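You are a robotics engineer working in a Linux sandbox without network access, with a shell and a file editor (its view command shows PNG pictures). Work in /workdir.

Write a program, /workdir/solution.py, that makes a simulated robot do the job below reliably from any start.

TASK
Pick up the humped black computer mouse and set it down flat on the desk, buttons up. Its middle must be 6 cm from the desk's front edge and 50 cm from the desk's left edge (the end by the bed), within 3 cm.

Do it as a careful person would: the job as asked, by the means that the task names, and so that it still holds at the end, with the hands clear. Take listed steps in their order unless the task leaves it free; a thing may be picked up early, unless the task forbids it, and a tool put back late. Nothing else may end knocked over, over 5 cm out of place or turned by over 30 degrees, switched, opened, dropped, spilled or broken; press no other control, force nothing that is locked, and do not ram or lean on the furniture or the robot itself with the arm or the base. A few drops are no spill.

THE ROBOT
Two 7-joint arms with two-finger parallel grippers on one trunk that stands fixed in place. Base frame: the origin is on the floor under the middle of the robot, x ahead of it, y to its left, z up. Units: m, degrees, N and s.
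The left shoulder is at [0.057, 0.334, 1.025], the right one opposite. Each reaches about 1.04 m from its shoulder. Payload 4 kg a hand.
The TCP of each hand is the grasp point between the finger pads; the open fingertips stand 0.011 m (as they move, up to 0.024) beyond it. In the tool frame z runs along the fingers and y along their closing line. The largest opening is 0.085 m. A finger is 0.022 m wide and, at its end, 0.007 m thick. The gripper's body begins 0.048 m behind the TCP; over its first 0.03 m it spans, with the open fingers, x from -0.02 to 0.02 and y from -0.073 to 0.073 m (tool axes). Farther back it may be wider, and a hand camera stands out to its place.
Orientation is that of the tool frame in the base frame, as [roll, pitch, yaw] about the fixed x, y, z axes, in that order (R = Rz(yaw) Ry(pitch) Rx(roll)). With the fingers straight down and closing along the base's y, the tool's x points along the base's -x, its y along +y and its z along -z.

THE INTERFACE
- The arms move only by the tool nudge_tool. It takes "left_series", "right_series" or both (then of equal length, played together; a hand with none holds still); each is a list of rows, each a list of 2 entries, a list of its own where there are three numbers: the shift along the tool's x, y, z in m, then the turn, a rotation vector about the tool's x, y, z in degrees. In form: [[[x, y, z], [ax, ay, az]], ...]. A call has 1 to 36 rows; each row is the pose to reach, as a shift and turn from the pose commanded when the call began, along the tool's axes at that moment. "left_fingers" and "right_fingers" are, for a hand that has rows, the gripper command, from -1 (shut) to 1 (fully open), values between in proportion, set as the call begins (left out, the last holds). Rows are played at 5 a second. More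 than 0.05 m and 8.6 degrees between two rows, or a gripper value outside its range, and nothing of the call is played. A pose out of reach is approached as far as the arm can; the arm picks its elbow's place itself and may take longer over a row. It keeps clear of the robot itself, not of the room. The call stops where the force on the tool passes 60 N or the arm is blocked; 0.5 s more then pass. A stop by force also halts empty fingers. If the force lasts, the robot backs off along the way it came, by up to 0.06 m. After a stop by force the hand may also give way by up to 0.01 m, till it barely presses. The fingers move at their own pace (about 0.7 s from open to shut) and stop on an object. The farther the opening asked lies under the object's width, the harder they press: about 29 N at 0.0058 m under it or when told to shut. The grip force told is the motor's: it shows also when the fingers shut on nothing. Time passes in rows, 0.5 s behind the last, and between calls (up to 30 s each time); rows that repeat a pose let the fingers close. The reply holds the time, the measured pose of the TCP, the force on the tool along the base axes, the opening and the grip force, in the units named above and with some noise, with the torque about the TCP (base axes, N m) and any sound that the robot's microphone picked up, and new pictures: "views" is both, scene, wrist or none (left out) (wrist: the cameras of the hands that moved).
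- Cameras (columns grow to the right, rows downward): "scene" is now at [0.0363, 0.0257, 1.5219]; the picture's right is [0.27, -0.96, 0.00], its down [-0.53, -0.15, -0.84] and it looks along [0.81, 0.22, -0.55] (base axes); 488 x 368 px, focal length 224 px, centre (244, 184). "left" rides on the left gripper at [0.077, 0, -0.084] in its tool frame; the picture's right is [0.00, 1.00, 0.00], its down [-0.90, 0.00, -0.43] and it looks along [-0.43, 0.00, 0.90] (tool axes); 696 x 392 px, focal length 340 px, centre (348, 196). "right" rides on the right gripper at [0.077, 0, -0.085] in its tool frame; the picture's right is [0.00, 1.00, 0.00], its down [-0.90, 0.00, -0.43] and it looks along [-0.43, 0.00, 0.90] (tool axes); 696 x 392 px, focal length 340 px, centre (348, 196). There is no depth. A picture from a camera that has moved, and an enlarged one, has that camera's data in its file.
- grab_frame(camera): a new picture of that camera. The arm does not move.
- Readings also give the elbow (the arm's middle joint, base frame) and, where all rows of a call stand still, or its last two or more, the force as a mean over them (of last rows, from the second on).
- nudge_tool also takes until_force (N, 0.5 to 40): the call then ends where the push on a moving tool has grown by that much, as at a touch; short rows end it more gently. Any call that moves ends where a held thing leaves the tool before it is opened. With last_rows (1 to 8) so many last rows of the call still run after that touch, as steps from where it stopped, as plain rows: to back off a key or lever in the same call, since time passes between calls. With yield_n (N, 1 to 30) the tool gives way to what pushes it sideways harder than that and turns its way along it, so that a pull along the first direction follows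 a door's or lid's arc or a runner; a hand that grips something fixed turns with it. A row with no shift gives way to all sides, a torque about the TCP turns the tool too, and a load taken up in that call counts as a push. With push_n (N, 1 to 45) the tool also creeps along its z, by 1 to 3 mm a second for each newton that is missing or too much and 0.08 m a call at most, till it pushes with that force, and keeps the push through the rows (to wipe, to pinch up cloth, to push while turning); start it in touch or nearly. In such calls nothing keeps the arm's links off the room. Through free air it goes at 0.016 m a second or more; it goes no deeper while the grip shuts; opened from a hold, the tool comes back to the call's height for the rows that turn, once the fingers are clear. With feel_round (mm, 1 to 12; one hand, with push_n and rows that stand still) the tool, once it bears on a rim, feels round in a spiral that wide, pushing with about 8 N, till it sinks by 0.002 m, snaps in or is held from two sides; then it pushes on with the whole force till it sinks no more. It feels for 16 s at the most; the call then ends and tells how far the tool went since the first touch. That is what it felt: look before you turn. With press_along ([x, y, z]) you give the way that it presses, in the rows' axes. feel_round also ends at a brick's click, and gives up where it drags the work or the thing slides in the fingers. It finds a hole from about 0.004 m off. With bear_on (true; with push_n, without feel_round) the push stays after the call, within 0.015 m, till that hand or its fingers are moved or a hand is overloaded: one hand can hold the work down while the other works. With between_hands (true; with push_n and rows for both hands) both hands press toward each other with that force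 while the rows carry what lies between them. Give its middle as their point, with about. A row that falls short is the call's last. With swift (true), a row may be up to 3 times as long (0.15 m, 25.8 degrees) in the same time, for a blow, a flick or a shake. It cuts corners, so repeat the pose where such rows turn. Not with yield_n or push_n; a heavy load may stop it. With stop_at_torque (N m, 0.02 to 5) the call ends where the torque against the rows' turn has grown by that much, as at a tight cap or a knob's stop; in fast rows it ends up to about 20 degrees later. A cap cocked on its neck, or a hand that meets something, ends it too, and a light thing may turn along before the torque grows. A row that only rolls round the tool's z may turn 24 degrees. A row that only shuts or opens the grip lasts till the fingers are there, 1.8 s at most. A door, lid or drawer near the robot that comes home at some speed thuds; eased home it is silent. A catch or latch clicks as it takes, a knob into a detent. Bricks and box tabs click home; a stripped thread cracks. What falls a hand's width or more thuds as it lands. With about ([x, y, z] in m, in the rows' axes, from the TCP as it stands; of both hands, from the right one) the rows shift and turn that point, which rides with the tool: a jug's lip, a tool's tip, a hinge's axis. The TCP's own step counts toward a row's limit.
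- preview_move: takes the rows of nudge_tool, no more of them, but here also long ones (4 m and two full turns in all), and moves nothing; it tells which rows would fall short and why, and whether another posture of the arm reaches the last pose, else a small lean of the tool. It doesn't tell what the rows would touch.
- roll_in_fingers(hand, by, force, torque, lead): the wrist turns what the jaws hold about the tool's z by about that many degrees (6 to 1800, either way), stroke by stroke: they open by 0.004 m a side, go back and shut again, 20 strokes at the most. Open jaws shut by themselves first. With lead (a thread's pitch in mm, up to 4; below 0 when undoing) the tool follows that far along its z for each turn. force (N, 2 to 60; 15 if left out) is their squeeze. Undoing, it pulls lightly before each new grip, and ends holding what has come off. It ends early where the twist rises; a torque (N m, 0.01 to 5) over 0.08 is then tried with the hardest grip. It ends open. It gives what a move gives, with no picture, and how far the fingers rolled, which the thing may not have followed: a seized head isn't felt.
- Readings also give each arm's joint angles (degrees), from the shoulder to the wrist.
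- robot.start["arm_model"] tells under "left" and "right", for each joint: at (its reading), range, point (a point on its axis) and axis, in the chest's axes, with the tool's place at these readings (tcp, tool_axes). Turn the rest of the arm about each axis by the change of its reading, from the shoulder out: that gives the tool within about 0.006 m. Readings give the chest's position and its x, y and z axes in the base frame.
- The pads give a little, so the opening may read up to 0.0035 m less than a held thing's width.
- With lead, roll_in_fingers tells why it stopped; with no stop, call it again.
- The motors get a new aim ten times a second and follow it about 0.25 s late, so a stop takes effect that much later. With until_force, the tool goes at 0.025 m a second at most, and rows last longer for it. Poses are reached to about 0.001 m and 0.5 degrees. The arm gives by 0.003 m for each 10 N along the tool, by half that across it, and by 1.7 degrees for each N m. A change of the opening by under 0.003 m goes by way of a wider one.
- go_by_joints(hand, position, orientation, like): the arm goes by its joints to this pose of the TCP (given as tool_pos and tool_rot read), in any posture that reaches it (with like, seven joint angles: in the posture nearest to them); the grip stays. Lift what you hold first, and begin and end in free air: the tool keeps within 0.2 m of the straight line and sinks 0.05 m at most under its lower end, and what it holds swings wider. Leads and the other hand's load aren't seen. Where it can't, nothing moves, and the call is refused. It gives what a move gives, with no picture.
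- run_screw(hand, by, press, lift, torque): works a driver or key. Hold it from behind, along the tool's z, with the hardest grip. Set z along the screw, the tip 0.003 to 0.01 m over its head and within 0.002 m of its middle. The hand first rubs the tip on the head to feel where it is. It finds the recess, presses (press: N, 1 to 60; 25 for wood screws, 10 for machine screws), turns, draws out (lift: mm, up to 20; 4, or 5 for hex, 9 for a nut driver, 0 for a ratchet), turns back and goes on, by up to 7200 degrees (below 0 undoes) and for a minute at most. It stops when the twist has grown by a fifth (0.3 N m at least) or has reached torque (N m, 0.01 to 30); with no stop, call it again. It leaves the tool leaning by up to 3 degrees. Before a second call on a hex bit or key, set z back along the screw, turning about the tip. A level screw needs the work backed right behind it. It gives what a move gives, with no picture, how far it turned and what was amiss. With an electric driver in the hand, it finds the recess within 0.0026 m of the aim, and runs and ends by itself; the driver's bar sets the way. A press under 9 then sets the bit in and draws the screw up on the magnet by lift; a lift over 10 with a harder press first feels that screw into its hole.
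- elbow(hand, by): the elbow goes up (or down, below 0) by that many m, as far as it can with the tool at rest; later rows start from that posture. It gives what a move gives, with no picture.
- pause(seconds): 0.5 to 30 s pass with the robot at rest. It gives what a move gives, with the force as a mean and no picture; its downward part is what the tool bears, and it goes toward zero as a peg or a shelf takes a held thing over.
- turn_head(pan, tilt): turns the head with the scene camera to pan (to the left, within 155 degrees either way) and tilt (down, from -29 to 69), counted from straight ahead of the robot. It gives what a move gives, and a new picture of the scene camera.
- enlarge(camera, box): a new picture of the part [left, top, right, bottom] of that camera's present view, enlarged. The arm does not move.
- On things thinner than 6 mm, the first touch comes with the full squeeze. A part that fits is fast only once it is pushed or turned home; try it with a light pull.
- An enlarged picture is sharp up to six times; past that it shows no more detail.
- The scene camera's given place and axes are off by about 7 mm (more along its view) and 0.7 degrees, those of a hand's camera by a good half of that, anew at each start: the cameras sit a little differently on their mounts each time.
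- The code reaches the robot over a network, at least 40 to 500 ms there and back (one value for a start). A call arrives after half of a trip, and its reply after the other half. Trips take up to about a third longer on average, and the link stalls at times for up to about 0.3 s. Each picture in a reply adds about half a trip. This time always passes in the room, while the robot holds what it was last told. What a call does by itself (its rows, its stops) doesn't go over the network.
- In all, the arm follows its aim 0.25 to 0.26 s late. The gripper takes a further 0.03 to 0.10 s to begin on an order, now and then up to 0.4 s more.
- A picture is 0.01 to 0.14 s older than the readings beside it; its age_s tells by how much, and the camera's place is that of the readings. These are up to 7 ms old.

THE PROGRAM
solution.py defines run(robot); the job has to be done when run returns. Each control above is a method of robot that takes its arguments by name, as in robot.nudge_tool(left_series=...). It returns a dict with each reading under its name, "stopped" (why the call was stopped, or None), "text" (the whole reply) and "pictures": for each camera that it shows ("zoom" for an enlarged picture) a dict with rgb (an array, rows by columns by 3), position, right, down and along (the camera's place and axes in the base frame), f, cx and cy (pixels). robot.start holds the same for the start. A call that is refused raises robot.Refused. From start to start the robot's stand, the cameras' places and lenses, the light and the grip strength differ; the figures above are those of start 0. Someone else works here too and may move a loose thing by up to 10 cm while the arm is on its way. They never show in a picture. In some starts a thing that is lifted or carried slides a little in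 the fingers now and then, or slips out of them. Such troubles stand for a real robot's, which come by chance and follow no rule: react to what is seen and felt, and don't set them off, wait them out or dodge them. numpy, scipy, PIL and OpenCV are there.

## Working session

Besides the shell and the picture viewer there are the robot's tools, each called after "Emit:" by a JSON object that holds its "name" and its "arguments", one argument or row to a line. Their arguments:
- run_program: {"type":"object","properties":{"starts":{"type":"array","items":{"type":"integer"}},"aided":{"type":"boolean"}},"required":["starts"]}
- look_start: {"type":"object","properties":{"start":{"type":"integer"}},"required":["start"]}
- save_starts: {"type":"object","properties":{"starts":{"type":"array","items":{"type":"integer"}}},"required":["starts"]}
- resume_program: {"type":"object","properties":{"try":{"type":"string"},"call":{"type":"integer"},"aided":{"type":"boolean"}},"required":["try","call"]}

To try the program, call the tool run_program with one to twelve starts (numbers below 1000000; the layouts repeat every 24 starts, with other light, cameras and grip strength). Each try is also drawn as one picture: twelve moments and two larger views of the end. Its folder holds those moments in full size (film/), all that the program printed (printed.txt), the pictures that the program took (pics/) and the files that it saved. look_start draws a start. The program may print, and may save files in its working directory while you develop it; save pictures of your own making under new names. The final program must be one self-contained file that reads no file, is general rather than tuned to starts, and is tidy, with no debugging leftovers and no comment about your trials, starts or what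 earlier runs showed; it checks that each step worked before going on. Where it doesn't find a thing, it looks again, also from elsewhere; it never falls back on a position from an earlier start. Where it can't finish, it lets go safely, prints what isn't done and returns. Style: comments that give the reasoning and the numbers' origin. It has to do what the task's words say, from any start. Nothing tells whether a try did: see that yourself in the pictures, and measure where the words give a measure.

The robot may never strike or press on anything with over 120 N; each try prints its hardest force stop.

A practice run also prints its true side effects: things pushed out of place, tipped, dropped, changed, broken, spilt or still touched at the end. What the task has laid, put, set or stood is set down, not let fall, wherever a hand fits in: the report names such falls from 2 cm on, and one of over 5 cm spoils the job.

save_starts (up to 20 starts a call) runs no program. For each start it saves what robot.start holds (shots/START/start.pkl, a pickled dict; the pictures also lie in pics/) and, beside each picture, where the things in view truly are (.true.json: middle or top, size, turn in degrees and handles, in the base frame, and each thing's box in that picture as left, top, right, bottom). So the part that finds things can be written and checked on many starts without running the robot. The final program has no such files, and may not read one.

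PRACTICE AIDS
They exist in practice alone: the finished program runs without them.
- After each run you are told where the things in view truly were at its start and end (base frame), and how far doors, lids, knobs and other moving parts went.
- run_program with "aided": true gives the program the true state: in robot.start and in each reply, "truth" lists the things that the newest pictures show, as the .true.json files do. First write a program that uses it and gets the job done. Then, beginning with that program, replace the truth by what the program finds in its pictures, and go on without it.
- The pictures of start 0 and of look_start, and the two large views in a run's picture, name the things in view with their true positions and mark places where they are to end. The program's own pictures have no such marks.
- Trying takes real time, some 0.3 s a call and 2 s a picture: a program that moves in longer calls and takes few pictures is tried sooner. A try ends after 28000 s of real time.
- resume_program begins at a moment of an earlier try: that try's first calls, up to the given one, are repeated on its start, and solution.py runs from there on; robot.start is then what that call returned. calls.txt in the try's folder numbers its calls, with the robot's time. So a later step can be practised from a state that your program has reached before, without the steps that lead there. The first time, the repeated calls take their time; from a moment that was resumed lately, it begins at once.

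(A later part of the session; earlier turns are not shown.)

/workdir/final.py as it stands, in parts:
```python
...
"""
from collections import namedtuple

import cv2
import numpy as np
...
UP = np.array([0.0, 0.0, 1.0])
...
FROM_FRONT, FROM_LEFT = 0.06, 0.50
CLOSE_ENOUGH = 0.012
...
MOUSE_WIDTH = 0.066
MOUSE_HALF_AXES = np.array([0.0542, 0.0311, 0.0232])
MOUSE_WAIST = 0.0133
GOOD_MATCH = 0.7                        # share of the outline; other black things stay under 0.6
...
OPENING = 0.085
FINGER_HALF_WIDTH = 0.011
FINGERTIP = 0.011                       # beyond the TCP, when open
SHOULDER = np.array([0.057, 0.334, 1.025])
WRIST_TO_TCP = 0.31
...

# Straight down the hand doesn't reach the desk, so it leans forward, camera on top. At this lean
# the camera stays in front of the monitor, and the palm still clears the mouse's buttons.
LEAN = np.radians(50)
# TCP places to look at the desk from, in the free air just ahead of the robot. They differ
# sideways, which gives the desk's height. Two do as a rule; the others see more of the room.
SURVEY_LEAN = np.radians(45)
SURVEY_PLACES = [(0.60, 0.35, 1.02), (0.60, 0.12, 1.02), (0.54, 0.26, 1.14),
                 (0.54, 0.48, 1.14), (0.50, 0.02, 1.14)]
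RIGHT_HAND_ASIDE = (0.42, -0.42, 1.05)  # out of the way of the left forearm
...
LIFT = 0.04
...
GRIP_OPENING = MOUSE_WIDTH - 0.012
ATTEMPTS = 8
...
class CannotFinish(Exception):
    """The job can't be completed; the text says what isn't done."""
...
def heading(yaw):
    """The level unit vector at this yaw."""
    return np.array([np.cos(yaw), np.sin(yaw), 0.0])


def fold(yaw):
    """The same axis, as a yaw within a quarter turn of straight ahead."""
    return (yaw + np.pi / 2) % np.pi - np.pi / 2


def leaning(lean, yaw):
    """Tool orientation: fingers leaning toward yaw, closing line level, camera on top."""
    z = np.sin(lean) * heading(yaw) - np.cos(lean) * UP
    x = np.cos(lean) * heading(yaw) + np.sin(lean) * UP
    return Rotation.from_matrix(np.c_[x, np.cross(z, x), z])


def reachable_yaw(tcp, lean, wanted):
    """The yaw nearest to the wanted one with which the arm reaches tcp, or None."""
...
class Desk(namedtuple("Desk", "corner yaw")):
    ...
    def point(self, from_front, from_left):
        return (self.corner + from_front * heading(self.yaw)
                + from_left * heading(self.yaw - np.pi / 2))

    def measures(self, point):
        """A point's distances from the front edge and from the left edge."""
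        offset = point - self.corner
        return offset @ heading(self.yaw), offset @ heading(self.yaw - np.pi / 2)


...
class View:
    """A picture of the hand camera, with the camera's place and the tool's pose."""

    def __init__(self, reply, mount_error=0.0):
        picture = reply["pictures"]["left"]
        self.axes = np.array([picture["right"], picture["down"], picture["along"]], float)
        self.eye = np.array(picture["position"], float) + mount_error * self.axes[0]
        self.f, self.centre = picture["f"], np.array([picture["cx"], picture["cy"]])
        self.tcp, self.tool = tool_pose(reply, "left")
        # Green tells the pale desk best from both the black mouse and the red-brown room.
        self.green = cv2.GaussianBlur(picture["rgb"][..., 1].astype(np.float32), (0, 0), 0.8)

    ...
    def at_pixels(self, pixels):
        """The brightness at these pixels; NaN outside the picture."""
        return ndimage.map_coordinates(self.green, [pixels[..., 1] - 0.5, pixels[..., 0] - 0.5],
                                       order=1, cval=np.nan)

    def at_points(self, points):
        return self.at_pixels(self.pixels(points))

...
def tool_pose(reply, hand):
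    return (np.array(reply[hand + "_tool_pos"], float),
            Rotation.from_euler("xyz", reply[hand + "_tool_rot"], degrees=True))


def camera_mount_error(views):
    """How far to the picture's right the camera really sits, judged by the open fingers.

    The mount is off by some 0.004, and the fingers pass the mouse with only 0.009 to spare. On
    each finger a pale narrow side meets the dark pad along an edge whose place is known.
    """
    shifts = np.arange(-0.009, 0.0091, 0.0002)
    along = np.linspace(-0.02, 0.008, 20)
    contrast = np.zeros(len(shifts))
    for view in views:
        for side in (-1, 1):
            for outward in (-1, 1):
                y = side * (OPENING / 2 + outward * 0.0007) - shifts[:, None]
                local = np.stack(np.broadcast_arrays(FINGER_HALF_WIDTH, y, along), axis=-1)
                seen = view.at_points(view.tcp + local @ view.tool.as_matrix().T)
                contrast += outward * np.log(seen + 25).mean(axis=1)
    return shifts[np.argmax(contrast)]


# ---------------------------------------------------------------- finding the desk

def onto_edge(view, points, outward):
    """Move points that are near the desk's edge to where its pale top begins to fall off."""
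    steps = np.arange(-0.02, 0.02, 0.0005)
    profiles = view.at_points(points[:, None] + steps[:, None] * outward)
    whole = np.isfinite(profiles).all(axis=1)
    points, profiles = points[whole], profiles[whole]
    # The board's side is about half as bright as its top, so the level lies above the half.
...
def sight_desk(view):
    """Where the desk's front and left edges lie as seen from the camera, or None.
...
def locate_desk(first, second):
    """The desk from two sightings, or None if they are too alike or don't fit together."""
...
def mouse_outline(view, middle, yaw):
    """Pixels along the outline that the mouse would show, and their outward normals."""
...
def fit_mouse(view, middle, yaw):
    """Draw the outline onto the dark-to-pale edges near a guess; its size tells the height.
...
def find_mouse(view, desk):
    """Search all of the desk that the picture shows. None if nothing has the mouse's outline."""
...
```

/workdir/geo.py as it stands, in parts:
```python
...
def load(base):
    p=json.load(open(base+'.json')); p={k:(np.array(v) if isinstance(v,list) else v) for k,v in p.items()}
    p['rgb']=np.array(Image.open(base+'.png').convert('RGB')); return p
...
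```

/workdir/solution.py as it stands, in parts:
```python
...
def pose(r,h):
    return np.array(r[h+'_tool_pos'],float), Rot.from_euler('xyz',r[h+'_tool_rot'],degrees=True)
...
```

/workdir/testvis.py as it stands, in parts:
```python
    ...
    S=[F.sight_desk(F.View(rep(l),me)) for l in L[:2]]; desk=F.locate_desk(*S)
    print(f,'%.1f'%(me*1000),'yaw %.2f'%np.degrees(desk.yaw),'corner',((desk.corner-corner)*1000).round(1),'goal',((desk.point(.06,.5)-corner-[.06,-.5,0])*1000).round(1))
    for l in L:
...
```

View /workdir/pics/a.png

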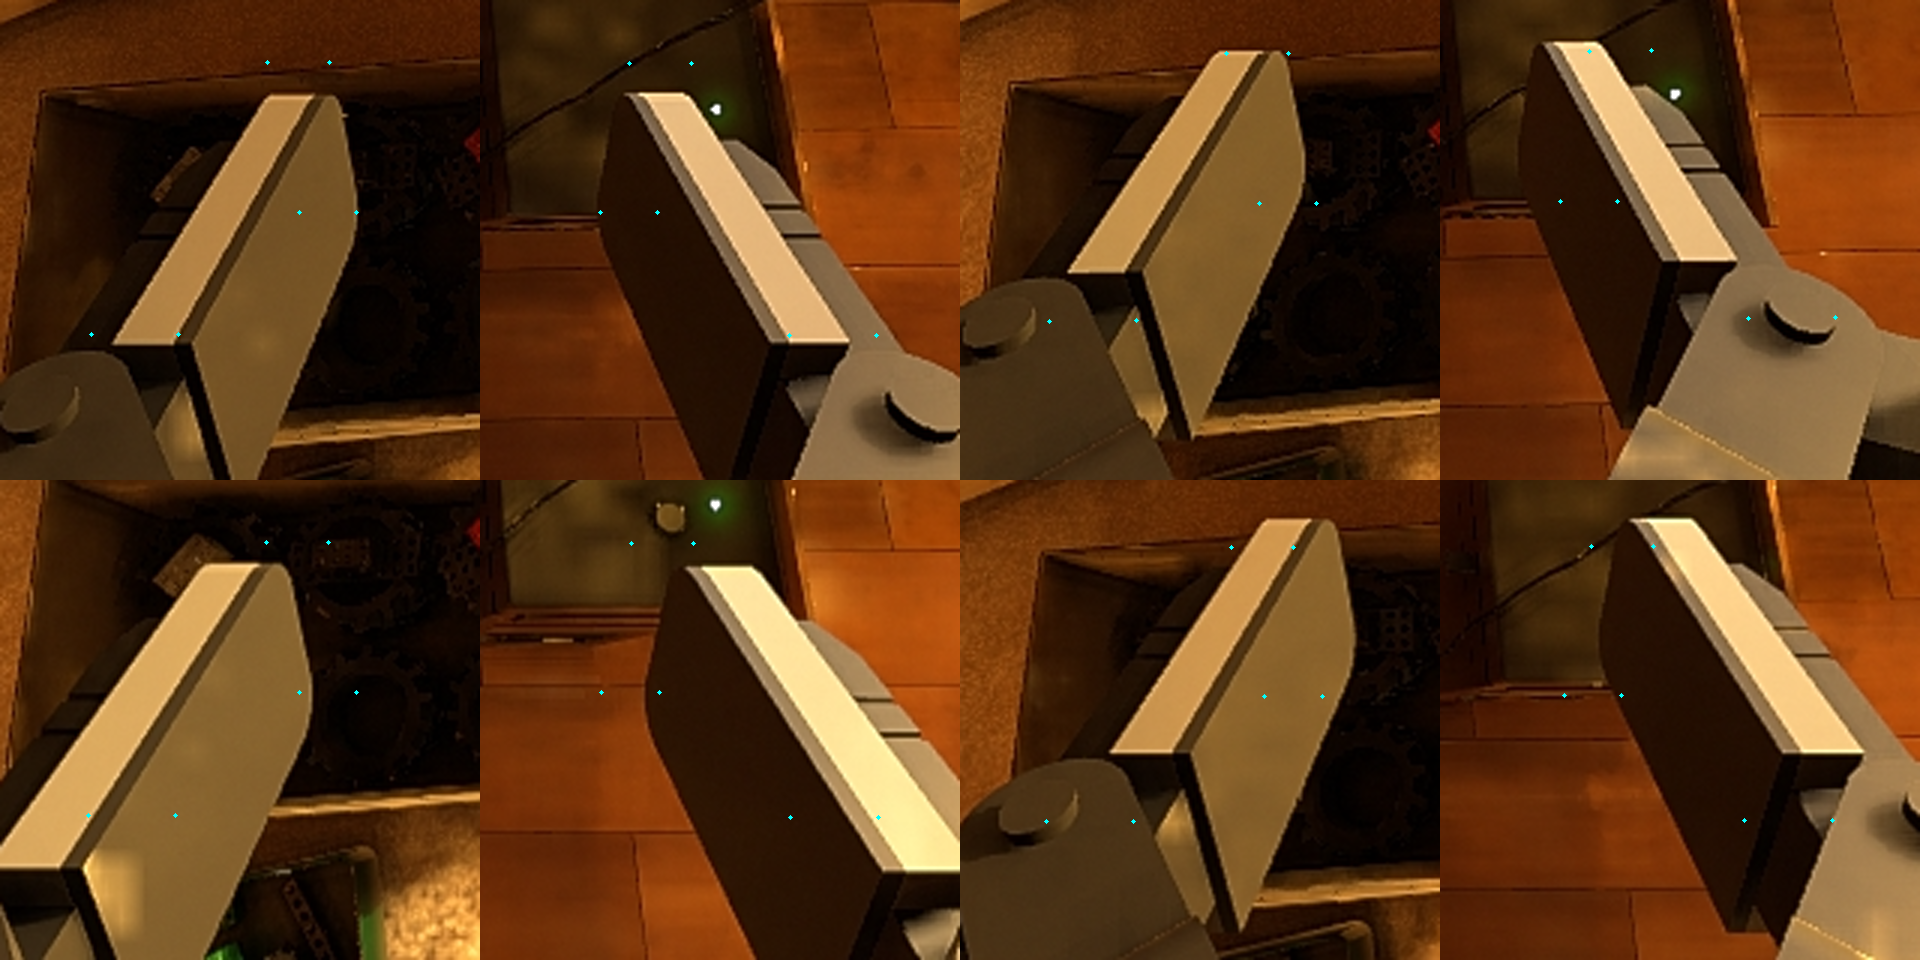

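```bash
cd /workdir; cat > cal3.py <<'E'
import pickle,glob,numpy as np,final as F,cv2
from scipy.optimize import minimize
def rep(l): return {'pictures':{'left':l['pic']},'left_tool_pos':l['pos'],'left_tool_rot':l['rot']}
def score(views,shifts,dims,gap):
    y0,y1,z0,z1=dims
    ys=np.linspace(y0+.001,y1-.001,5); zs=np.linspace(z0+.002,z1-.002,8)
    def ring(g): return np.array([(0.011,s*y,z) for s in(-1,1) for y,z in [(y0-g,z) for z in zs]+[(y1+g,z) for z in zs]+[(y,z0-g) for y in ys]+[(y,z1+g) for y in ys]])
    t=0
    for v in views:
        at=lambda g:np.sqrt(v.at_points(v.tcp+(ring(g)-shifts[:,None])@v.tool.as_matrix().T))
        t=t+np.nan_to_num(at(-gap)-at(gap)).mean(1)
    return t/len(views)
np.set_printoptions(suppress=True,linewidth=200)
out=[]
for f in sorted(glob.glob('runs/006_start*/log.pkl')):
    L=pickle.load(open(f,'rb')); V=[F.View(rep(l),0) for l in L[:2]]
    dims=np.array([0.0437,0.0497,-0.0265,0.010]); c=np.zeros(3)
    for span,st,gap in((0.015,0.0015,0.0015),(0.002,0.00025,0.0005)):
        g=np.arange(-span,span+1e-6,st); S=c+np.stack(np.meshgrid(g,g,g),-1).reshape(-1,3); sc=score(V,S,dims,gap); c=S[sc.argmax()]
    fn=lambda p:-score(V,p[None,:3]/1000,[p[3]/1000,p[4]/1000,p[5]/1000,0.010],0.0003)[0]
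    p0=np.r_[c,dims[:3]]*1000
    r=minimize(fn,p0,method='Nelder-Mead',options=dict(initial_simplex=np.vstack([p0,p0+0.5*np.eye(6)]),xatol=.01,fatol=1e-4))
    desk=F.locate_desk(*[F.sight_desk(v) for v in V]); l=L[3]; v=F.View(rep(l),0); m=F.find_mouse(v,desk); t=np.array(l['mouse']['centre']); t[2]=0.7733
    e=v.tool.inv().apply(t-m.middle)*1000
    print(f[9:16],(c*1000).round(1),round(sc.max(),2),r.x.round(1),round(-r.fun,2),'needed',e.round(1)); out.append(np.r_[c*1000,r.x,e])
out=np.array(out); print(out.mean(0).round(2),out.std(0).round(2),sep='\n'); print((out[:,-3:]-out[:,:3]).mean(0),(out[:,-3:]-out[:,:3]).std(0))
E
python3 cal3.py
```

```text
start1/ [-4.3 -1.   2.2] 3.33 [ -4.   -0.8   2.6  44.   49.6 -26. ] 2.37 needed [-3.5 -2.   1.2]
start10 [-2.8 -3.3 -4.3] 3.78 [ -2.3  -3.   -3.7  44.3  49.6 -25.5] 3.37 needed [-2.2 -4.2 -5.5]
start11 [-0.8  4.7  5.2] 4.08 [ -0.2   5.    5.4  44.3  49.9 -25.7] 3.43 needed [0.4 4.1 4.3]
start12 [ 1.2  0.2 -2.8] 4.27 [  1.1   0.3  -2.1  43.9  49.4 -25.9] 3.21 needed [ 1.4 -0.7 -3.9]
start13 [ 3.7  0.5 -2.3] 3.93 [  4.    1.   -2.2  43.8  49.2 -26.2] 3.07 needed [ 5.2  0.  -2.8]
start3/ [-0.8  1.7  0.2] 4.16 [ -0.8   1.9   0.9  43.8  49.4 -25.8] 2.92 needed [-0.5  0.6 -0.9]
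start4/ [ 3.2  3.7 -8. ] 3.06 [  3.5   4.1  -8.1  44.1  49.4 -26.4] 2.58 needed [ 3.8  3.6 -8.9]
start5/ [-5.8  0.7  9.7] 5.02 [-51.    0.8  72.7  11.6  13.1   0.6] 8.11 needed [-5.3  0.1  8.6]
start6/ [ 2.2  3.7 -3.5] 3.64 [  2.4   4.   -3.2  43.9  49.5 -26.1] 2.43 needed [ 2.5  2.6 -4.8]
start7/ [ 0.7 -0.8 -8. ] 3.45 [  0.8  -1.2  -6.5  44.7  50.  -25.1] 3.05 needed [ 1.  -1.3 -8.6]
start8/ [-3.8  2.2  4.2] 3.7 [-57.2   0.8  83.7   6.1   7.1   6.4] 5.62 needed [-2.9  1.2  3.3]
start9/ [ 0.5 -0.8 -2.3] 3.61 [  0.6  -0.5  -1.9  44.   49.6 -25.8] 2.55 needed [ 1.1 -1.3 -3.5]
[ -0.52   1.    -0.77  -8.58   1.03  11.46  38.21  42.98 -20.94   0.08   0.23  -1.8 ]
[ 2.93  2.24  5.12 20.51  2.28 30.14 13.19 14.76 11.01  2.98  2.3   5.09]
[ 0.60314988 -0.77167713 -1.02553217] [0.37187614 0.30460288 0.22829892]
```

```bash
cd /workdir; python3 - <<'E'
s=open('final.py').read()
a=s.index('def camera_mount_error'); b=s.index('# ---------------------------------------------------------------- finding the desk')
s=s[:a]+'''def camera_mount_error(views):
    """How far the camera really sits from its stated place, in the tool's axes.

    The mount can be off by 0.01, and the fingers pass the mouse with no more than that to spare.
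    Each open finger shows the camera a pale strip whose place is known, so this looks for the
    shift at which both strips are framed by the sharpest fall in brightness.
    """
    (y0, y1), (z0, z1) = FINGER_STRIP
    ys, zs = np.linspace(y0 + 0.001, y1 - 0.001, 5), np.linspace(z0 + 0.002, z1 - 0.002, 8)

    def brightness(view, shifts, margin):
        frame = ([(y, z) for y in (y0 - margin, y1 + margin) for z in zs]
                 + [(y, z) for z in (z0 - margin, z1 + margin) for y in ys])
        points = np.array([(FINGER_HALF_WIDTH, side * y, z) for side in (-1, 1) for y, z in frame])
        return np.sqrt(view.at_points(view.tcp + (points - shifts[:, None]) @ view.tool.as_matrix().T))

    best = np.zeros(3)
    for span, step, margin in ((0.018, 0.0015, 0.0015), (0.002, 0.00025, 0.0005)):
        steps = np.arange(-span, span + step / 2, step)
        shifts = best + np.stack(np.meshgrid(steps, steps, steps), axis=-1).reshape(-1, 3)
        falls = sum(np.nan_to_num(brightness(view, shifts, -margin) - brightness(view, shifts, margin))
                    for view in views)
        best = shifts[falls.sum(axis=1).argmax()]
    return best


'''+s[b:]
s=s.replace('''    def __init__(self, reply, mount_error=0.0):
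        picture = reply["pictures"]["left"]
        self.axes = np.array([picture["right"], picture["down"], picture["along"]], float)
        self.eye = np.array(picture["position"], float) + mount_error * self.axes[0]
        self.f, self.centre = picture["f"], np.array([picture["cx"], picture["cy"]])
        self.tcp, self.tool = tool_pose(reply, "left")
''','''    def __init__(self, reply, mount_error=(0, 0, 0)):
        picture = reply["pictures"]["left"]
        self.tcp, self.tool = tool_pose(reply, "left")
        self.eye = picture["position"] + self.tool.apply(mount_error)
        self.axes = np.array([picture["right"], picture["down"], picture["along"]], float)
        self.f, self.centre = picture["f"], np.array([picture["cx"], picture["cy"]])
''')
s=s.replace('''SHOULDER = np''','''FINGER_STRIP = (0.044, 0.0496), (-0.026, 0.010)   # an open finger's side, less the pad: tool y, z
SHOULDER = np''')
open('final.py','w').write(s)
E
cat > fitshape4.py <<'E'
import pickle,glob,numpy as np,final as F
from scipy.optimize import least_squares
def rep(l): return {'pictures':{'left':l['pic']},'left_tool_pos':l['pos'],'left_tool_rot':l['rot']}
D=[]
for f in sorted(glob.glob('runs/006_start*/log.pkl')):
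    L=pickle.load(open(f,'rb')); me=F.camera_mount_error([F.View(rep(l)) for l in L[:2]])
    for l in L[:6]:
        if l['tag'] in('lookB','hover','near','near2','touch'): D.append((F.View(rep(l),me),np.array(l['mouse']['centre']),l['tag']))
S=np.r_[F.MOUSE_HALF_AXES,F.MOUSE_WAIST,0,0]
def out(v,c,S):
    F.MOUSE_HALF_AXES=S[:3]; return F.mouse_outline(v,np.array([c[0]+S[4],c[1]+S[5],0.76+S[3]]),0.0)
for it in range(3):
    E=[]
    for v,c,t in D:
        px,n=out(v,c,S); sc=v.f/((c-v.eye)@v.axes[2]); steps=np.arange(-.004,.004,.0003)*sc
        i,o=(np.sqrt(v.at_pixels(px[:,None]+n[:,None]*(steps+g*sc)[:,None])) for g in(-.0012,.0012)); r=np.nan_to_num(o-i)
        E.append((px+n*steps[r.argmax(1),None],n,r.max(1)>1,sc))
    S=least_squares(lambda S:np.concatenate([np.sum((out(v,c,S)[0]-e)*n,1)[ok]/sc*1000 for (v,c,t),(e,n,ok,sc) in zip(D,E)]),S,loss='soft_l1',x_scale=.001).x; print(S.round(4))
E
python3 fitshape4.py; python3 - <<'E'
import re
s=open('/workdir/testvis.py').read().replace("'%.1f'%(me*1000)","(me*1000).round(1)"); open('/workdir/testvis.py','w').write(s)
E
python3 testvis.py
```

```text
[ 0.0554  0.0318  0.0214  0.0084  0.001  -0.0007]
[ 0.0555  0.0318  0.0217  0.0082  0.0011 -0.0007]
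[ 0.0555  0.0318  0.0216  0.0082  0.0011 -0.0007]
runs/006_start1/log.pkl [-4.  -0.7  2.3] yaw -0.67 corner [-0.4 -4.3 -1.2] goal [-6.2 -5.  -1.2]
runs/006_start10/log.pkl [-2.5 -3.  -4. ] yaw -0.22 corner [-0.8 -4.8 -2. ] goal [-2.7 -5.  -2. ]
runs/006_start11/log.pkl [-0.5  5.   5.5] yaw -0.68 corner [-3.4 -1.5  3.5] goal [-9.3 -2.1  3.5]
runs/006_start12/log.pkl [ 1.3  0.3 -2.2] yaw -0.33 corner [ 1.3 -2.4 -2.2] goal [-1.6 -2.7 -2.2]
runs/006_start13/log.pkl [ 3.5  0.3 -1.5] yaw -0.06 corner [-3.4 -1.4 -3.2] goal [-4.  -1.5 -3.2]
runs/006_start3/log.pkl [-1.7  1.   1.8] yaw -0.72 corner [ 1.2 -3.2 -0. ] goal [-5.1 -3.9 -0. ]
runs/006_start4/log.pkl [ 2.5  3.3 -6.7] yaw 0.31 corner [-4.2 -1.2 -1.8] goal [-1.4 -0.9 -1.8]
runs/006_start5/log.pkl [-5.5  1.  10. ] yaw -0.50 corner [-0.  -2.   0.5] goal [-4.4 -2.5  0.5]
runs/006_start6/log.pkl [ 1.3  3.  -2. ] yaw -0.20 corner [ 1.2 -1.5 -1.4] goal [-0.6 -1.7 -1.4]
runs/006_start7/log.pkl [ 1.3 -0.5 -7.7] yaw -0.39 corner [-1.4 -3.1  1.1] goal [-4.7 -3.5  1.1]
runs/006_start8/log.pkl [-4.5  1.8  5.3] yaw -0.71 corner [ 0.1 -3.3 -2.3] goal [-6.1 -4.  -2.3]
runs/006_start9/log.pkl [ 0.8 -0.5 -2. ] yaw 0.29 corner [-2.9 -1.2  0.5] goal [-0.3 -0.9  0.5]
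lookA mean [-1.32  0.9  -0.36  1.08  0.98  0.42  0.38] sd [1.96 1.7  2.03 0.56] max [3.81 4.31 3.65 1.9  1.   0.49 0.47] minq 0.96
lookB mean [-3.27 -0.23  2.01 -0.06  1.    0.39  0.4 ] sd [1.68 1.52 1.72 0.38] max [6.25 2.38 4.94 0.68 1.   0.44 0.53] minq 0.98
hover mean [-1.62 -0.69  1.45 -0.03  0.92  0.47  0.36] sd [0.71 0.88 0.94 0.43] max [3.13 2.47 3.08 0.95 0.96 0.62 0.39] minq 0.88
near mean [ 0.66 -0.63 -1.92  0.15  0.93  0.5   0.36] sd [0.36 0.44 1.   0.77] max [1.08 1.25 4.33 2.44 0.99 0.61 0.42] minq 0.79
touch mean [ 1.61 -0.53 -3.59 -0.04  0.93  0.56  0.37] sd [0.52 0.48 1.67 0.77] max [3.08 1.15 8.35 1.98 0.98 0.67 0.49] minq 0.74
up mean [ 2.   -0.51 -4.66 -0.27  0.9   0.53  0.38] sd [0.66 0.51 1.76 0.89] max [3.58 1.54 9.25 1.8  0.93 0.65 0.53] minq 0.79
away mean [-2.24 -0.25  2.27  0.18  0.98  0.41  0.36] sd [0.66 0.61 0.73 0.61] max [3.3  1.54 3.55 1.14 1.   0.47 0.49] minq 0.91
```

```bash
cd /workdir; python3 - <<'E'
s=open('final.py').read()
s=s.replace('''MOUSE_HALF_AXES = np.array([0.0542, 0.0311, 0.0232])
MOUSE_WAIST = 0.0133''','''MOUSE_HALF_AXES = np.array([0.0555, 0.0318, 0.0216])
MOUSE_WAIST = 0.0082''')
s=s.replace('''from collections import namedtuple
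''','''from collections import namedtuple
from itertools import combinations
''')
s=s.replace('''# Straight down the hand doesn't reach the desk, so it leans forward, camera on top. At this lean
# the camera stays in front of the monitor, and the palm still clears the mouse's buttons.
LEAN = np.radians(50)
''','''# Straight down the hand doesn't reach the desk, so it leans forward, camera on top. Up to 55
# degrees the palm clears the mouse's buttons. A leaning pad's lowest corner is some 0.006 ahead of
# the TCP, so the TCP stays that much short of the mouse's widest place. The later grips keep the
# camera and the fingers further from the monitor and from whatever else was in the way.
Grip = namedtuple("Grip", "lean short twist")
GRIPS = [Grip(np.radians(lean), short, np.radians(twist)) for lean, short, twist
         in ((50, 0.005, 0), (55, 0.011, 0), (55, 0.011, 12), (55, 0.011, -12))]
MOST_SKEW = np.radians(20)              # at this skew the mouse is 0.073 wide between the pads

''')
s+='''

# ---------------------------------------------------------------- moving the hand

def rows_between(start, end, step):
    """Rows for a straight move between two poses, with at most step and 8 degrees in each."""
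    shift = start[1].inv().apply(end[0] - start[0])
    turn = (start[1].inv() * end[1]).as_rotvec(degrees=True)
    count = int(np.ceil(max(np.linalg.norm(shift) / step, np.linalg.norm(turn) / 8, 1)))
    return even_rows(shift, turn, min(count, 34))


def even_rows(shift, turn, count):
    return [[(shift * k / count).tolist(), (turn * k / count).tolist()] for k in range(1, count + 1)]


class Hand:
    """The left hand. Rows count from the commanded pose, so that pose is kept in aim."""

    def __init__(self, robot):
        self.robot = robot
        self.reply = robot.start
        self.aim = tool_pose(self.reply, "left")
        self.mount_error = np.zeros(3)

    @property
    def tcp(self):
        return self.aim[0]

    def make_ready(self):
        """Open the fingers and roll the camera to the far side, while the right hand makes room."""
        tcp, tool = self.aim
        roll = (tool.inv() * leaning(0, 0)).as_euler("xyz", degrees=True)[2]
        last_joint = self.reply["left_joint angles"][6]
        roll = min(roll - 360, roll, roll + 360, key=lambda angle: abs(last_joint + angle))
        right_tcp, right_tool = tool_pose(self.reply, "right")
        aside = right_tool.inv().apply(RIGHT_HAND_ASIDE - right_tcp)
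        count = int(np.ceil(max(abs(roll) / 20, np.linalg.norm(aside) / 0.045, 1)))
        self.reply = self.robot.nudge_tool(left_series=even_rows(np.zeros(3), roll * UP, count),
                                           right_series=even_rows(aside, np.zeros(3), count),
                                           left_fingers=1)
        if not self.arrived_at(tcp, tool * Rotation.from_rotvec(roll * UP, degrees=True)):
            raise CannotFinish("the arms could not be made ready; the mouse has not been moved")

    def arrived_at(self, tcp, tool):
        """Whether the last call ended at this pose. If not, the aim is where the hand stopped."""
        measured = tool_pose(self.reply, "left")
        arrived = (not self.reply["stopped"] and np.linalg.norm(measured[0] - tcp) < 0.008
                   and (measured[1].inv() * tool).magnitude() < np.radians(4))
        self.aim = (tcp, tool) if arrived else measured
        return arrived

    def move(self, tcp, tool=None, step=0.04, **options):
        """Go straight to a pose and say whether the hand got there. Two rows let it settle."""
        end = (np.array(tcp, float), self.aim[1] if tool is None else tool)
        rows = rows_between(self.aim, end, step)
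        self.reply = self.robot.nudge_tool(left_series=rows + 2 * rows[-1:], **options)
        return self.arrived_at(*end)

    def feel_toward(self, tcp, tool=None, force=4):
        """Creep toward a pose at 0.015 a second and say whether something was touched."""
        self.move(tcp, tool, step=0.003, until_force=force)
        return bool(self.reply["stopped"])

    def set_opening(self, opening):
        self.reply = self.robot.nudge_tool(left_series=[[[0, 0, 0], [0, 0, 0]]],
                                           left_fingers=2 * opening / OPENING - 1)
        self.arrived_at(*self.aim)

    def holds_mouse(self):
        """Empty fingers go on to the opening asked and then no longer press."""
        return (GRIP_OPENING + 0.004 < self.reply["left_grip_width"] < 0.078
                and self.reply["left_gripper_force"] > 5)

    def picture(self):
        """A reply with a new picture of the hand's camera."""
        self.reply = self.robot.grab_frame(camera="left")
        return self.reply

    def look(self):
        return View(self.picture(), self.mount_error)


# ---------------------------------------------------------------- the job

class Job:
    def __init__(self, robot):
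        self.hand = Hand(robot)
        self.desk = None
        self.obstructions = 0           # how often the hand met something on its way in
        self.grip_height = None         # of the TCP, with the held mouse standing on the desk

    @property
    def grip(self):
        return GRIPS[self.obstructions % len(GRIPS)]

    @property
    def goal(self):
        return self.desk.point(FROM_FRONT, FROM_LEFT)

    def do(self):
        self.hand.make_ready()
        self.survey()
        mouse = self.search()
        for _ in range(ATTEMPTS):
            placed = self.reach_round(mouse) and self.pick_up() and self.carry()
            self.let_go()
            mouse = self.search()
            if placed and self.in_place(mouse):
                return mouse
        raise CannotFinish("the mouse has not been set down flat at its place; it lies "
                           + self.describe(mouse))

    def survey(self):
        """Look at the desk's corner from new places until two of the pictures agree on it."""
        replies = []
        for place in SURVEY_PLACES:
            self.hand.move(place, leaning(SURVEY_LEAN, 0))
            replies.append(self.hand.picture())
            if len(replies) < 2:
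                continue
            self.hand.mount_error = camera_mount_error([View(reply) for reply in replies])
            sightings = [sight_desk(View(reply, self.hand.mount_error)) for reply in replies]
            for pair in combinations(filter(None, sightings), 2):
                self.desk = locate_desk(*pair)
                if self.desk:
                    return
        raise CannotFinish("the desk's edges were not found; the mouse has not been moved")

    def search(self):
        """Find the mouse from where the hand is, else from places along the desk's front."""
        mouse = find_mouse(self.hand.look(), self.desk)
        for from_left, height in ((0.35, 0.20), (0.55, 0.20), (0.15, 0.20), (0.40, 0.32)):
            if mouse:
                break
            self.hand.move(self.desk.point(-0.12, from_left) + height * UP,
                           leaning(SURVEY_LEAN, self.desk.yaw))
            mouse = find_mouse(self.hand.look(), self.desk)
        if not mouse:
            raise CannotFinish("the mouse is not to be seen on the desk, so it is not at its place")
        return mouse

    def pose_at(self, middle, yaw, height):
        """The tool's pose at this height over the desk for a mouse whose middle is given."""
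        tcp = middle - self.grip.short * heading(yaw)
        return np.r_[tcp[:2], self.desk.corner[2] + height], leaning(self.grip.lean, yaw)

    def grip_yaw(self, middle, wanted):
        """The hand's yaw for a mouse at this place, as near to the wanted one as it reaches."""
        yaw = reachable_yaw(self.pose_at(middle, wanted, 0.02)[0], self.grip.lean, wanted)
        if yaw is None:
            raise CannotFinish("the mouse or its place is out of reach; it is not at its place")
        return yaw

    def lookout(self, tcp, yaw):
        """A place to watch tcp from: 0.12 over the desk and in front of all that stands on it."""
        back = max(0.065, self.desk.measures(tcp)[0] + 0.02)
        return np.r_[(tcp - back * heading(yaw))[:2], self.desk.corner[2] + 0.12]

    def reach_round(self, mouse):
        """Bring the open fingers down on both sides of the mouse, looking anew at each stage."""
        def plan(mouse):
            yaw = self.grip_yaw(mouse.middle, mouse.yaw + self.grip.twist)
            if abs(yaw - mouse.yaw) > MOST_SKEW:
                raise CannotFinish("the mouse lies turned so that the hand can't take it; it lies "
                                   + self.describe(mouse))
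            return yaw

        def seen_near(last, within):
            seen = find_mouse(self.hand.look(), self.desk)
            still = (seen and np.linalg.norm((seen.middle - last.middle)[:2]) < within
                     and abs(fold(seen.yaw - last.yaw)) < np.radians(8))
            if not still:
                print("The mouse is not where it was last seen; looking for it again.")
            return seen if still else None

        self.grip_yaw(self.goal, self.desk.yaw)     # not to lift what can't be put in place
        yaw = plan(mouse)
        tcp, tool = self.pose_at(mouse.middle, yaw, 0.06)
        self.hand.move(self.lookout(tcp, yaw), tool)
        mouse = seen_near(mouse, 0.015)
        if not mouse:
            return False

        # At 0.06 the fingertips are still 0.008 over the hump.
        if not self.hand.move(*self.pose_at(mouse.middle, plan(mouse), 0.06), step=0.005,
                              until_force=6):
            return self.obstructed()
        mouse = seen_near(mouse, 0.005)
        if not mouse:
            return False

        # The mouse is widest low down, so the fingertips feel their way to the desk itself.
        lean = self.grip.lean
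        tips = FINGERTIP * np.cos(lean) + FINGER_HALF_WIDTH * np.sin(lean)      # under the TCP
        touched = self.hand.feel_toward(*self.pose_at(mouse.middle, plan(mouse), tips - 0.008))
        if touched:
            level = self.hand.tcp[2] - tips
            if level > mouse.middle[2] - MOUSE_WAIST + 0.006:
                return self.obstructed()
            self.desk = self.desk._replace(corner=np.r_[self.desk.corner[:2], level])
        # Closing on the mouse lengthens the fingers by 0.007; they then clear the desk by 0.002.
        self.hand.move(np.r_[self.hand.tcp[:2],
                             self.desk.corner[2] + tips + 0.007 * np.cos(lean) + 0.002])
        return bool(seen_near(mouse, 0.008))

    def obstructed(self):
        print("Something is in the hand's way; trying another grip.")
        self.obstructions += 1
        return False

    def pick_up(self):
        self.grip_height = self.hand.tcp[2]
        self.hand.set_opening(GRIP_OPENING)
        if self.hand.holds_mouse():
            self.hand.move(self.hand.tcp + LIFT * UP, step=0.01)
        return self.still_held()

    def carry(self):
        """Carry the mouse to its place, square to the desk if the arm reaches so, and lower it."""
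        yaw = self.grip_yaw(self.goal, self.desk.yaw)
        height = self.grip_height - self.desk.corner[2] + LIFT
        arrived = self.hand.move(*self.pose_at(self.goal, yaw, height), step=0.02)
        if not (self.still_held() and arrived):
            return False
        # The mouse may have slid in the fingers, so aim by where it is seen to be.
        seen = fit_mouse(self.hand.look(), self.goal + (LIFT + MOUSE_WAIST) * UP, yaw)
        correction = (self.goal - seen.middle)[:2] if seen else np.zeros(2)
        self.lower(self.hand.tcp[:2] + correction)
        return self.still_held()

    def still_held(self):
        held = self.hand.holds_mouse()
        if not held:
            print("The mouse is not in the fingers; picking it up again.")
        return held

    def lower(self, spot):
        """Lower the mouse over spot until the desk bears it."""
        below = np.r_[spot, self.grip_height - 0.006]
        self.hand.feel_toward(below, force=3)
        # A mouse that has swung between the pads meets the desk early, with one end. A firmer
        # push swings it level, so that it doesn't fall when the fingers open.
        if self.hand.holds_mouse() and self.hand.tcp[2] > self.grip_height + 0.003:
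            self.hand.feel_toward(below, force=8)

    def let_go(self):
        """Set down what is still held, open the fingers, and draw the hand up and back."""
        if self.hand.holds_mouse() and self.hand.tcp[2] > self.grip_height + 0.003:
            self.lower(self.hand.tcp[:2])
        if self.hand.reply["left_grip_width"] < OPENING - 0.003:
            self.hand.set_opening(OPENING)
        if self.desk and self.hand.tcp[2] < self.desk.corner[2] + 0.1:
            ahead = self.hand.aim[1].apply(UP)
            self.hand.move(self.lookout(self.hand.tcp, np.arctan2(ahead[1], ahead[0])), step=0.02)

    def in_place(self, mouse):
        """Whether the mouse lies flat at its place. Propped up or on its back, its waist is higher."""
        miss = mouse.middle - (self.goal + MOUSE_WAIST * UP)
        return np.linalg.norm(miss[:2]) < CLOSE_ENOUGH and abs(miss[2]) < 0.005

    def describe(self, mouse):
        from_front, from_left = self.desk.measures(mouse.middle)
        return f"{100 * from_front:.1f} cm from the front edge and {100 * from_left:.1f} cm from the left edge"


def run(robot):
    job = Job(robot)
    try:
        print(f"Done: the mouse lies flat, {job.describe(job.do())}.")
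    except (CannotFinish, robot.Refused) as trouble:
        print(f"Not done: {trouble}.")
        job.let_go()
'''
open('final.py','w').write(s)
E
cat > devwrap.py <<'E'


# ---- practice wrapper (not part of the final program)
import pickle as _pk
class _Spy:
    def __init__(self, robot):
        self._r=robot; self.start=robot.start; self.Refused=robot.Refused; self.log=[]; self.txt=[]
    def __getattr__(self,name):
        def call(**k):
            r=getattr(self._r,name)(**k)
            m=[t for t in r.get('truth',[]) if t['name']=='mouse']
            self.txt.append('%s %s t%.1f %s %s F%s w%s g%s J%s %s %s'%(name[:5],{a:b for a,b in k.items() if 'series' not in a},r['t'],r['left_tool_pos'],r['left_tool_rot'],r['left_force'],r['left_grip_width'],r['left_gripper_force'],r['left_joint angles'],(r['stopped'] or '')[:70],[(t['centre'],t['yaw'],t['tilt']) for t in m]))
            self.log.append(r)
            return r
        return call
_run=run; _find=find_mouse
def run(robot):
    global find_mouse
    spy=_Spy(robot)
    def find_mouse(v,d):
        m=_find(v,d); spy.txt.append('   seen %s desk %s'%(m and (m.middle.round(4).tolist(),round(float(np.degrees(m.yaw)),1),round(float(m.match),2)),d.corner.round(4).tolist())); return m
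    try:
        if 'prepare' in globals(): prepare(spy)
        _run(spy)
    finally:
        open('trace.txt','w').write('\n'.join(spy.txt)+'\n'); _pk.dump([r for r in spy.log if r.get('pictures')],open('log.pkl','wb'))
E
cat final.py devwrap.py > solution.py; python3 -c "import solution"; python3 testvis.py | tail -7
```

```text
lookA mean [ 1.86 -2.14 -0.49  0.27  0.98  0.42  0.38] sd [2.37 1.72 2.1  0.55] max [7.16 4.65 3.61 1.17 1.   0.53 0.43] minq 0.94
lookB mean [ 0.92 -0.7   0.06 -0.14  1.    0.4   0.41] sd [1.99 1.54 1.72 0.4 ] max [4.5  2.98 3.44 0.77 1.   0.46 0.54] minq 0.98
hover mean [ 0.1  -0.74  1.93 -0.01  0.92  0.48  0.36] sd [0.75 0.86 0.96 0.41] max [1.45 2.53 3.35 0.96 0.96 0.6  0.41] minq 0.88
near mean [ 1.13 -0.64 -0.19  0.14  0.93  0.49  0.36] sd [0.49 0.47 1.13 0.73] max [1.72 1.27 2.82 2.37 0.99 0.63 0.38] minq 0.76
touch mean [ 1.69 -0.52 -0.71 -0.06  0.92  0.5   0.37] sd [0.58 0.52 1.74 0.84] max [3.32 1.18 5.69 2.36 0.98 0.6  0.47] minq 0.65
up mean [ 2.14 -0.47 -2.06 -0.33  0.89  0.51  0.37] sd [0.75 0.53 1.88 0.85] max [3.93 1.46 6.93 1.91 0.93 0.62 0.39] minq 0.79
away mean [-0.49 -0.28  2.6   0.24  0.98  0.4   0.34] sd [0.65 0.65 0.76 0.6 ] max [1.69 1.61 3.87 1.17 1.   0.49 0.37] minq 0.91
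```

Emit:
{"name": "run_program", "arguments": {
  "starts": [14,4],
  "aided": true
}}

```text
start 14: the program crashed; ended at 6 s after 3 calls; force stops 0; side effects: none; picture: runs/007_start14/film.png
truly, at the start (base frame, m): mouse middle [0.825, 0.08, 0.778], turned -90.0 degrees; desk top [0.9, -0.2, 0.76], turned -90.0 degrees; mouse button middle [0.799, 0.068, 0.79], slid to -0.0 (shut 0.0, open 0.002)
truly, at the end (base frame, m): mouse middle [0.825, 0.08, 0.778], turned -90.0 degrees; desk top [0.9, -0.2, 0.76], turned -90.0 degrees; mouse button middle [0.799, 0.068, 0.79], slid to -0.0 (shut 0.0, open 0.002); 104 mm model tyre middle [0.945, 0.305, 0.785], turned -80.0 degrees
truly, parts that move: mouse button slides from 0 (shut) to 2 (open) mm: -0 at the start, -0 to -0 on the way, -0 at the end
Traceback (most recent call last):
  File "solution.py", line 639, in run
    _run(spy)
    ~~~~^^^^^
  File "solution.py", line 612, in run
    print(f"Done: the mouse lies flat, {job.describe(job.do())}.")
                                                     ~~~~~~^^
  File "solution.py", line 445, in do
    self.survey()
    ~~~~~~~~~~~^^
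  File "solution.py", line 461, in survey
    replies.append(self.hand.picture())
                   ~~~~~~~~~~~~~~~~~^^
  File "solution.py", line 419, in picture
    self.reply = self.robot.grab_frame(camera="left")
                 ~~~~~~~~~~~~~~~~~~~~~^^^^^^^^^^^^^^^
  File "solution.py", line 627, in call
    self.txt.append('%s %s t%.1f %s %s F%s w%s g%s J%s %s %s'%(name[:5],{a:b for a,b in k.items() if 'series' not in a},r['t'],r['left_tool_pos'],r['left_tool_rot'],r['left_force'],r['left_grip_width'],r['left_gripper_force'],r['left_joint angles'],(r['stopped'] or '')[:70],[(t['centre'],t['yaw'],t['tilt']) for t in m]))
                                                                                                                        ~^^^^^
KeyError: 't'

start 4: the program crashed; ended at 6 s after 3 calls; force stops 0; side effects: none; picture: runs/007_start4/film.png
truly, at the start (base frame, m): mouse middle [0.775, 0.08, 0.778], turned -90.0 degrees; desk top [0.85, -0.2, 0.76], turned -90.0 degrees; connector pin middle [0.803, -0.217, 0.763], turned 10.0 degrees; 27 mm gear middle [0.8, -0.279, 0.764], turned 132.0 degrees; mouse button middle [0.749, 0.068, 0.79], slid to -0.0 (shut 0.0, open 0.002); connector pin middle [0.793, -0.314, 0.763], turned 10.0 degrees; model truck front left wheel middle [0.859, -0.184, 0.81], turned to -0.0 degrees (shut 0.0, open 360.0); connector pin middle [0.812, -0.322, 0.763], turned 10.0 degrees; connector pin middle [0.833, -0.239, 0.763], turned 107.0 degrees; 22 mm gear middle [0.826, -0.302, 0.764], turned 123.0 degrees
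truly, at the end (base frame, m): mouse middle [0.775, 0.08, 0.778], turned -90.0 degrees; desk top [0.85, -0.2, 0.76], turned -90.0 degrees; 104 mm model tyre middle [0.895, 0.305, 0.785], turned -80.0 degrees; mouse button middle [0.749, 0.068, 0.79], slid to -0.0 (shut 0.0, open 0.002); monitor middle [0.949, 0.104, 0.979], turned -47.0 degrees
truly, parts that move: mouse button slides from 0 (shut) to 2 (open) mm: -0 at the start, -0 to -0 on the way, -0 at the end; model truck front left wheel turns from 0 (shut) to 360 (open) degrees: -0 at the start, -0 to -0 on the way, -0 at the end
Traceback (most recent call last):
  File "solution.py", line 639, in run
    _run(spy)
    ~~~~^^^^^
  File "solution.py", line 612, in run
    print(f"Done: the mouse lies flat, {job.describe(job.do())}.")
                                                     ~~~~~~^^
  File "solution.py", line 445, in do
    self.survey()
    ~~~~~~~~~~~^^
  File "solution.py", line 461, in survey
    replies.append(self.hand.picture())
                   ~~~~~~~~~~~~~~~~~^^
  File "solution.py", line 419, in picture
    self.reply = self.robot.grab_frame(camera="left")
                 ~~~~~~~~~~~~~~~~~~~~~^^^^^^^^^^^^^^^
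  File "solution.py", line 627, in call
    self.txt.append('%s %s t%.1f %s %s F%s w%s g%s J%s %s %s'%(name[:5],{a:b for a,b in k.items() if 'series' not in a},r['t'],r['left_tool_pos'],r['left_tool_rot'],r['left_force'],r['left_grip_width'],r['left_gripper_force'],r['left_joint angles'],(r['stopped'] or '')[:70],[(t['centre'],t['yaw'],t['tilt']) for t in m]))
                                                                                                                        ~^^^^^
KeyError: 't'
```

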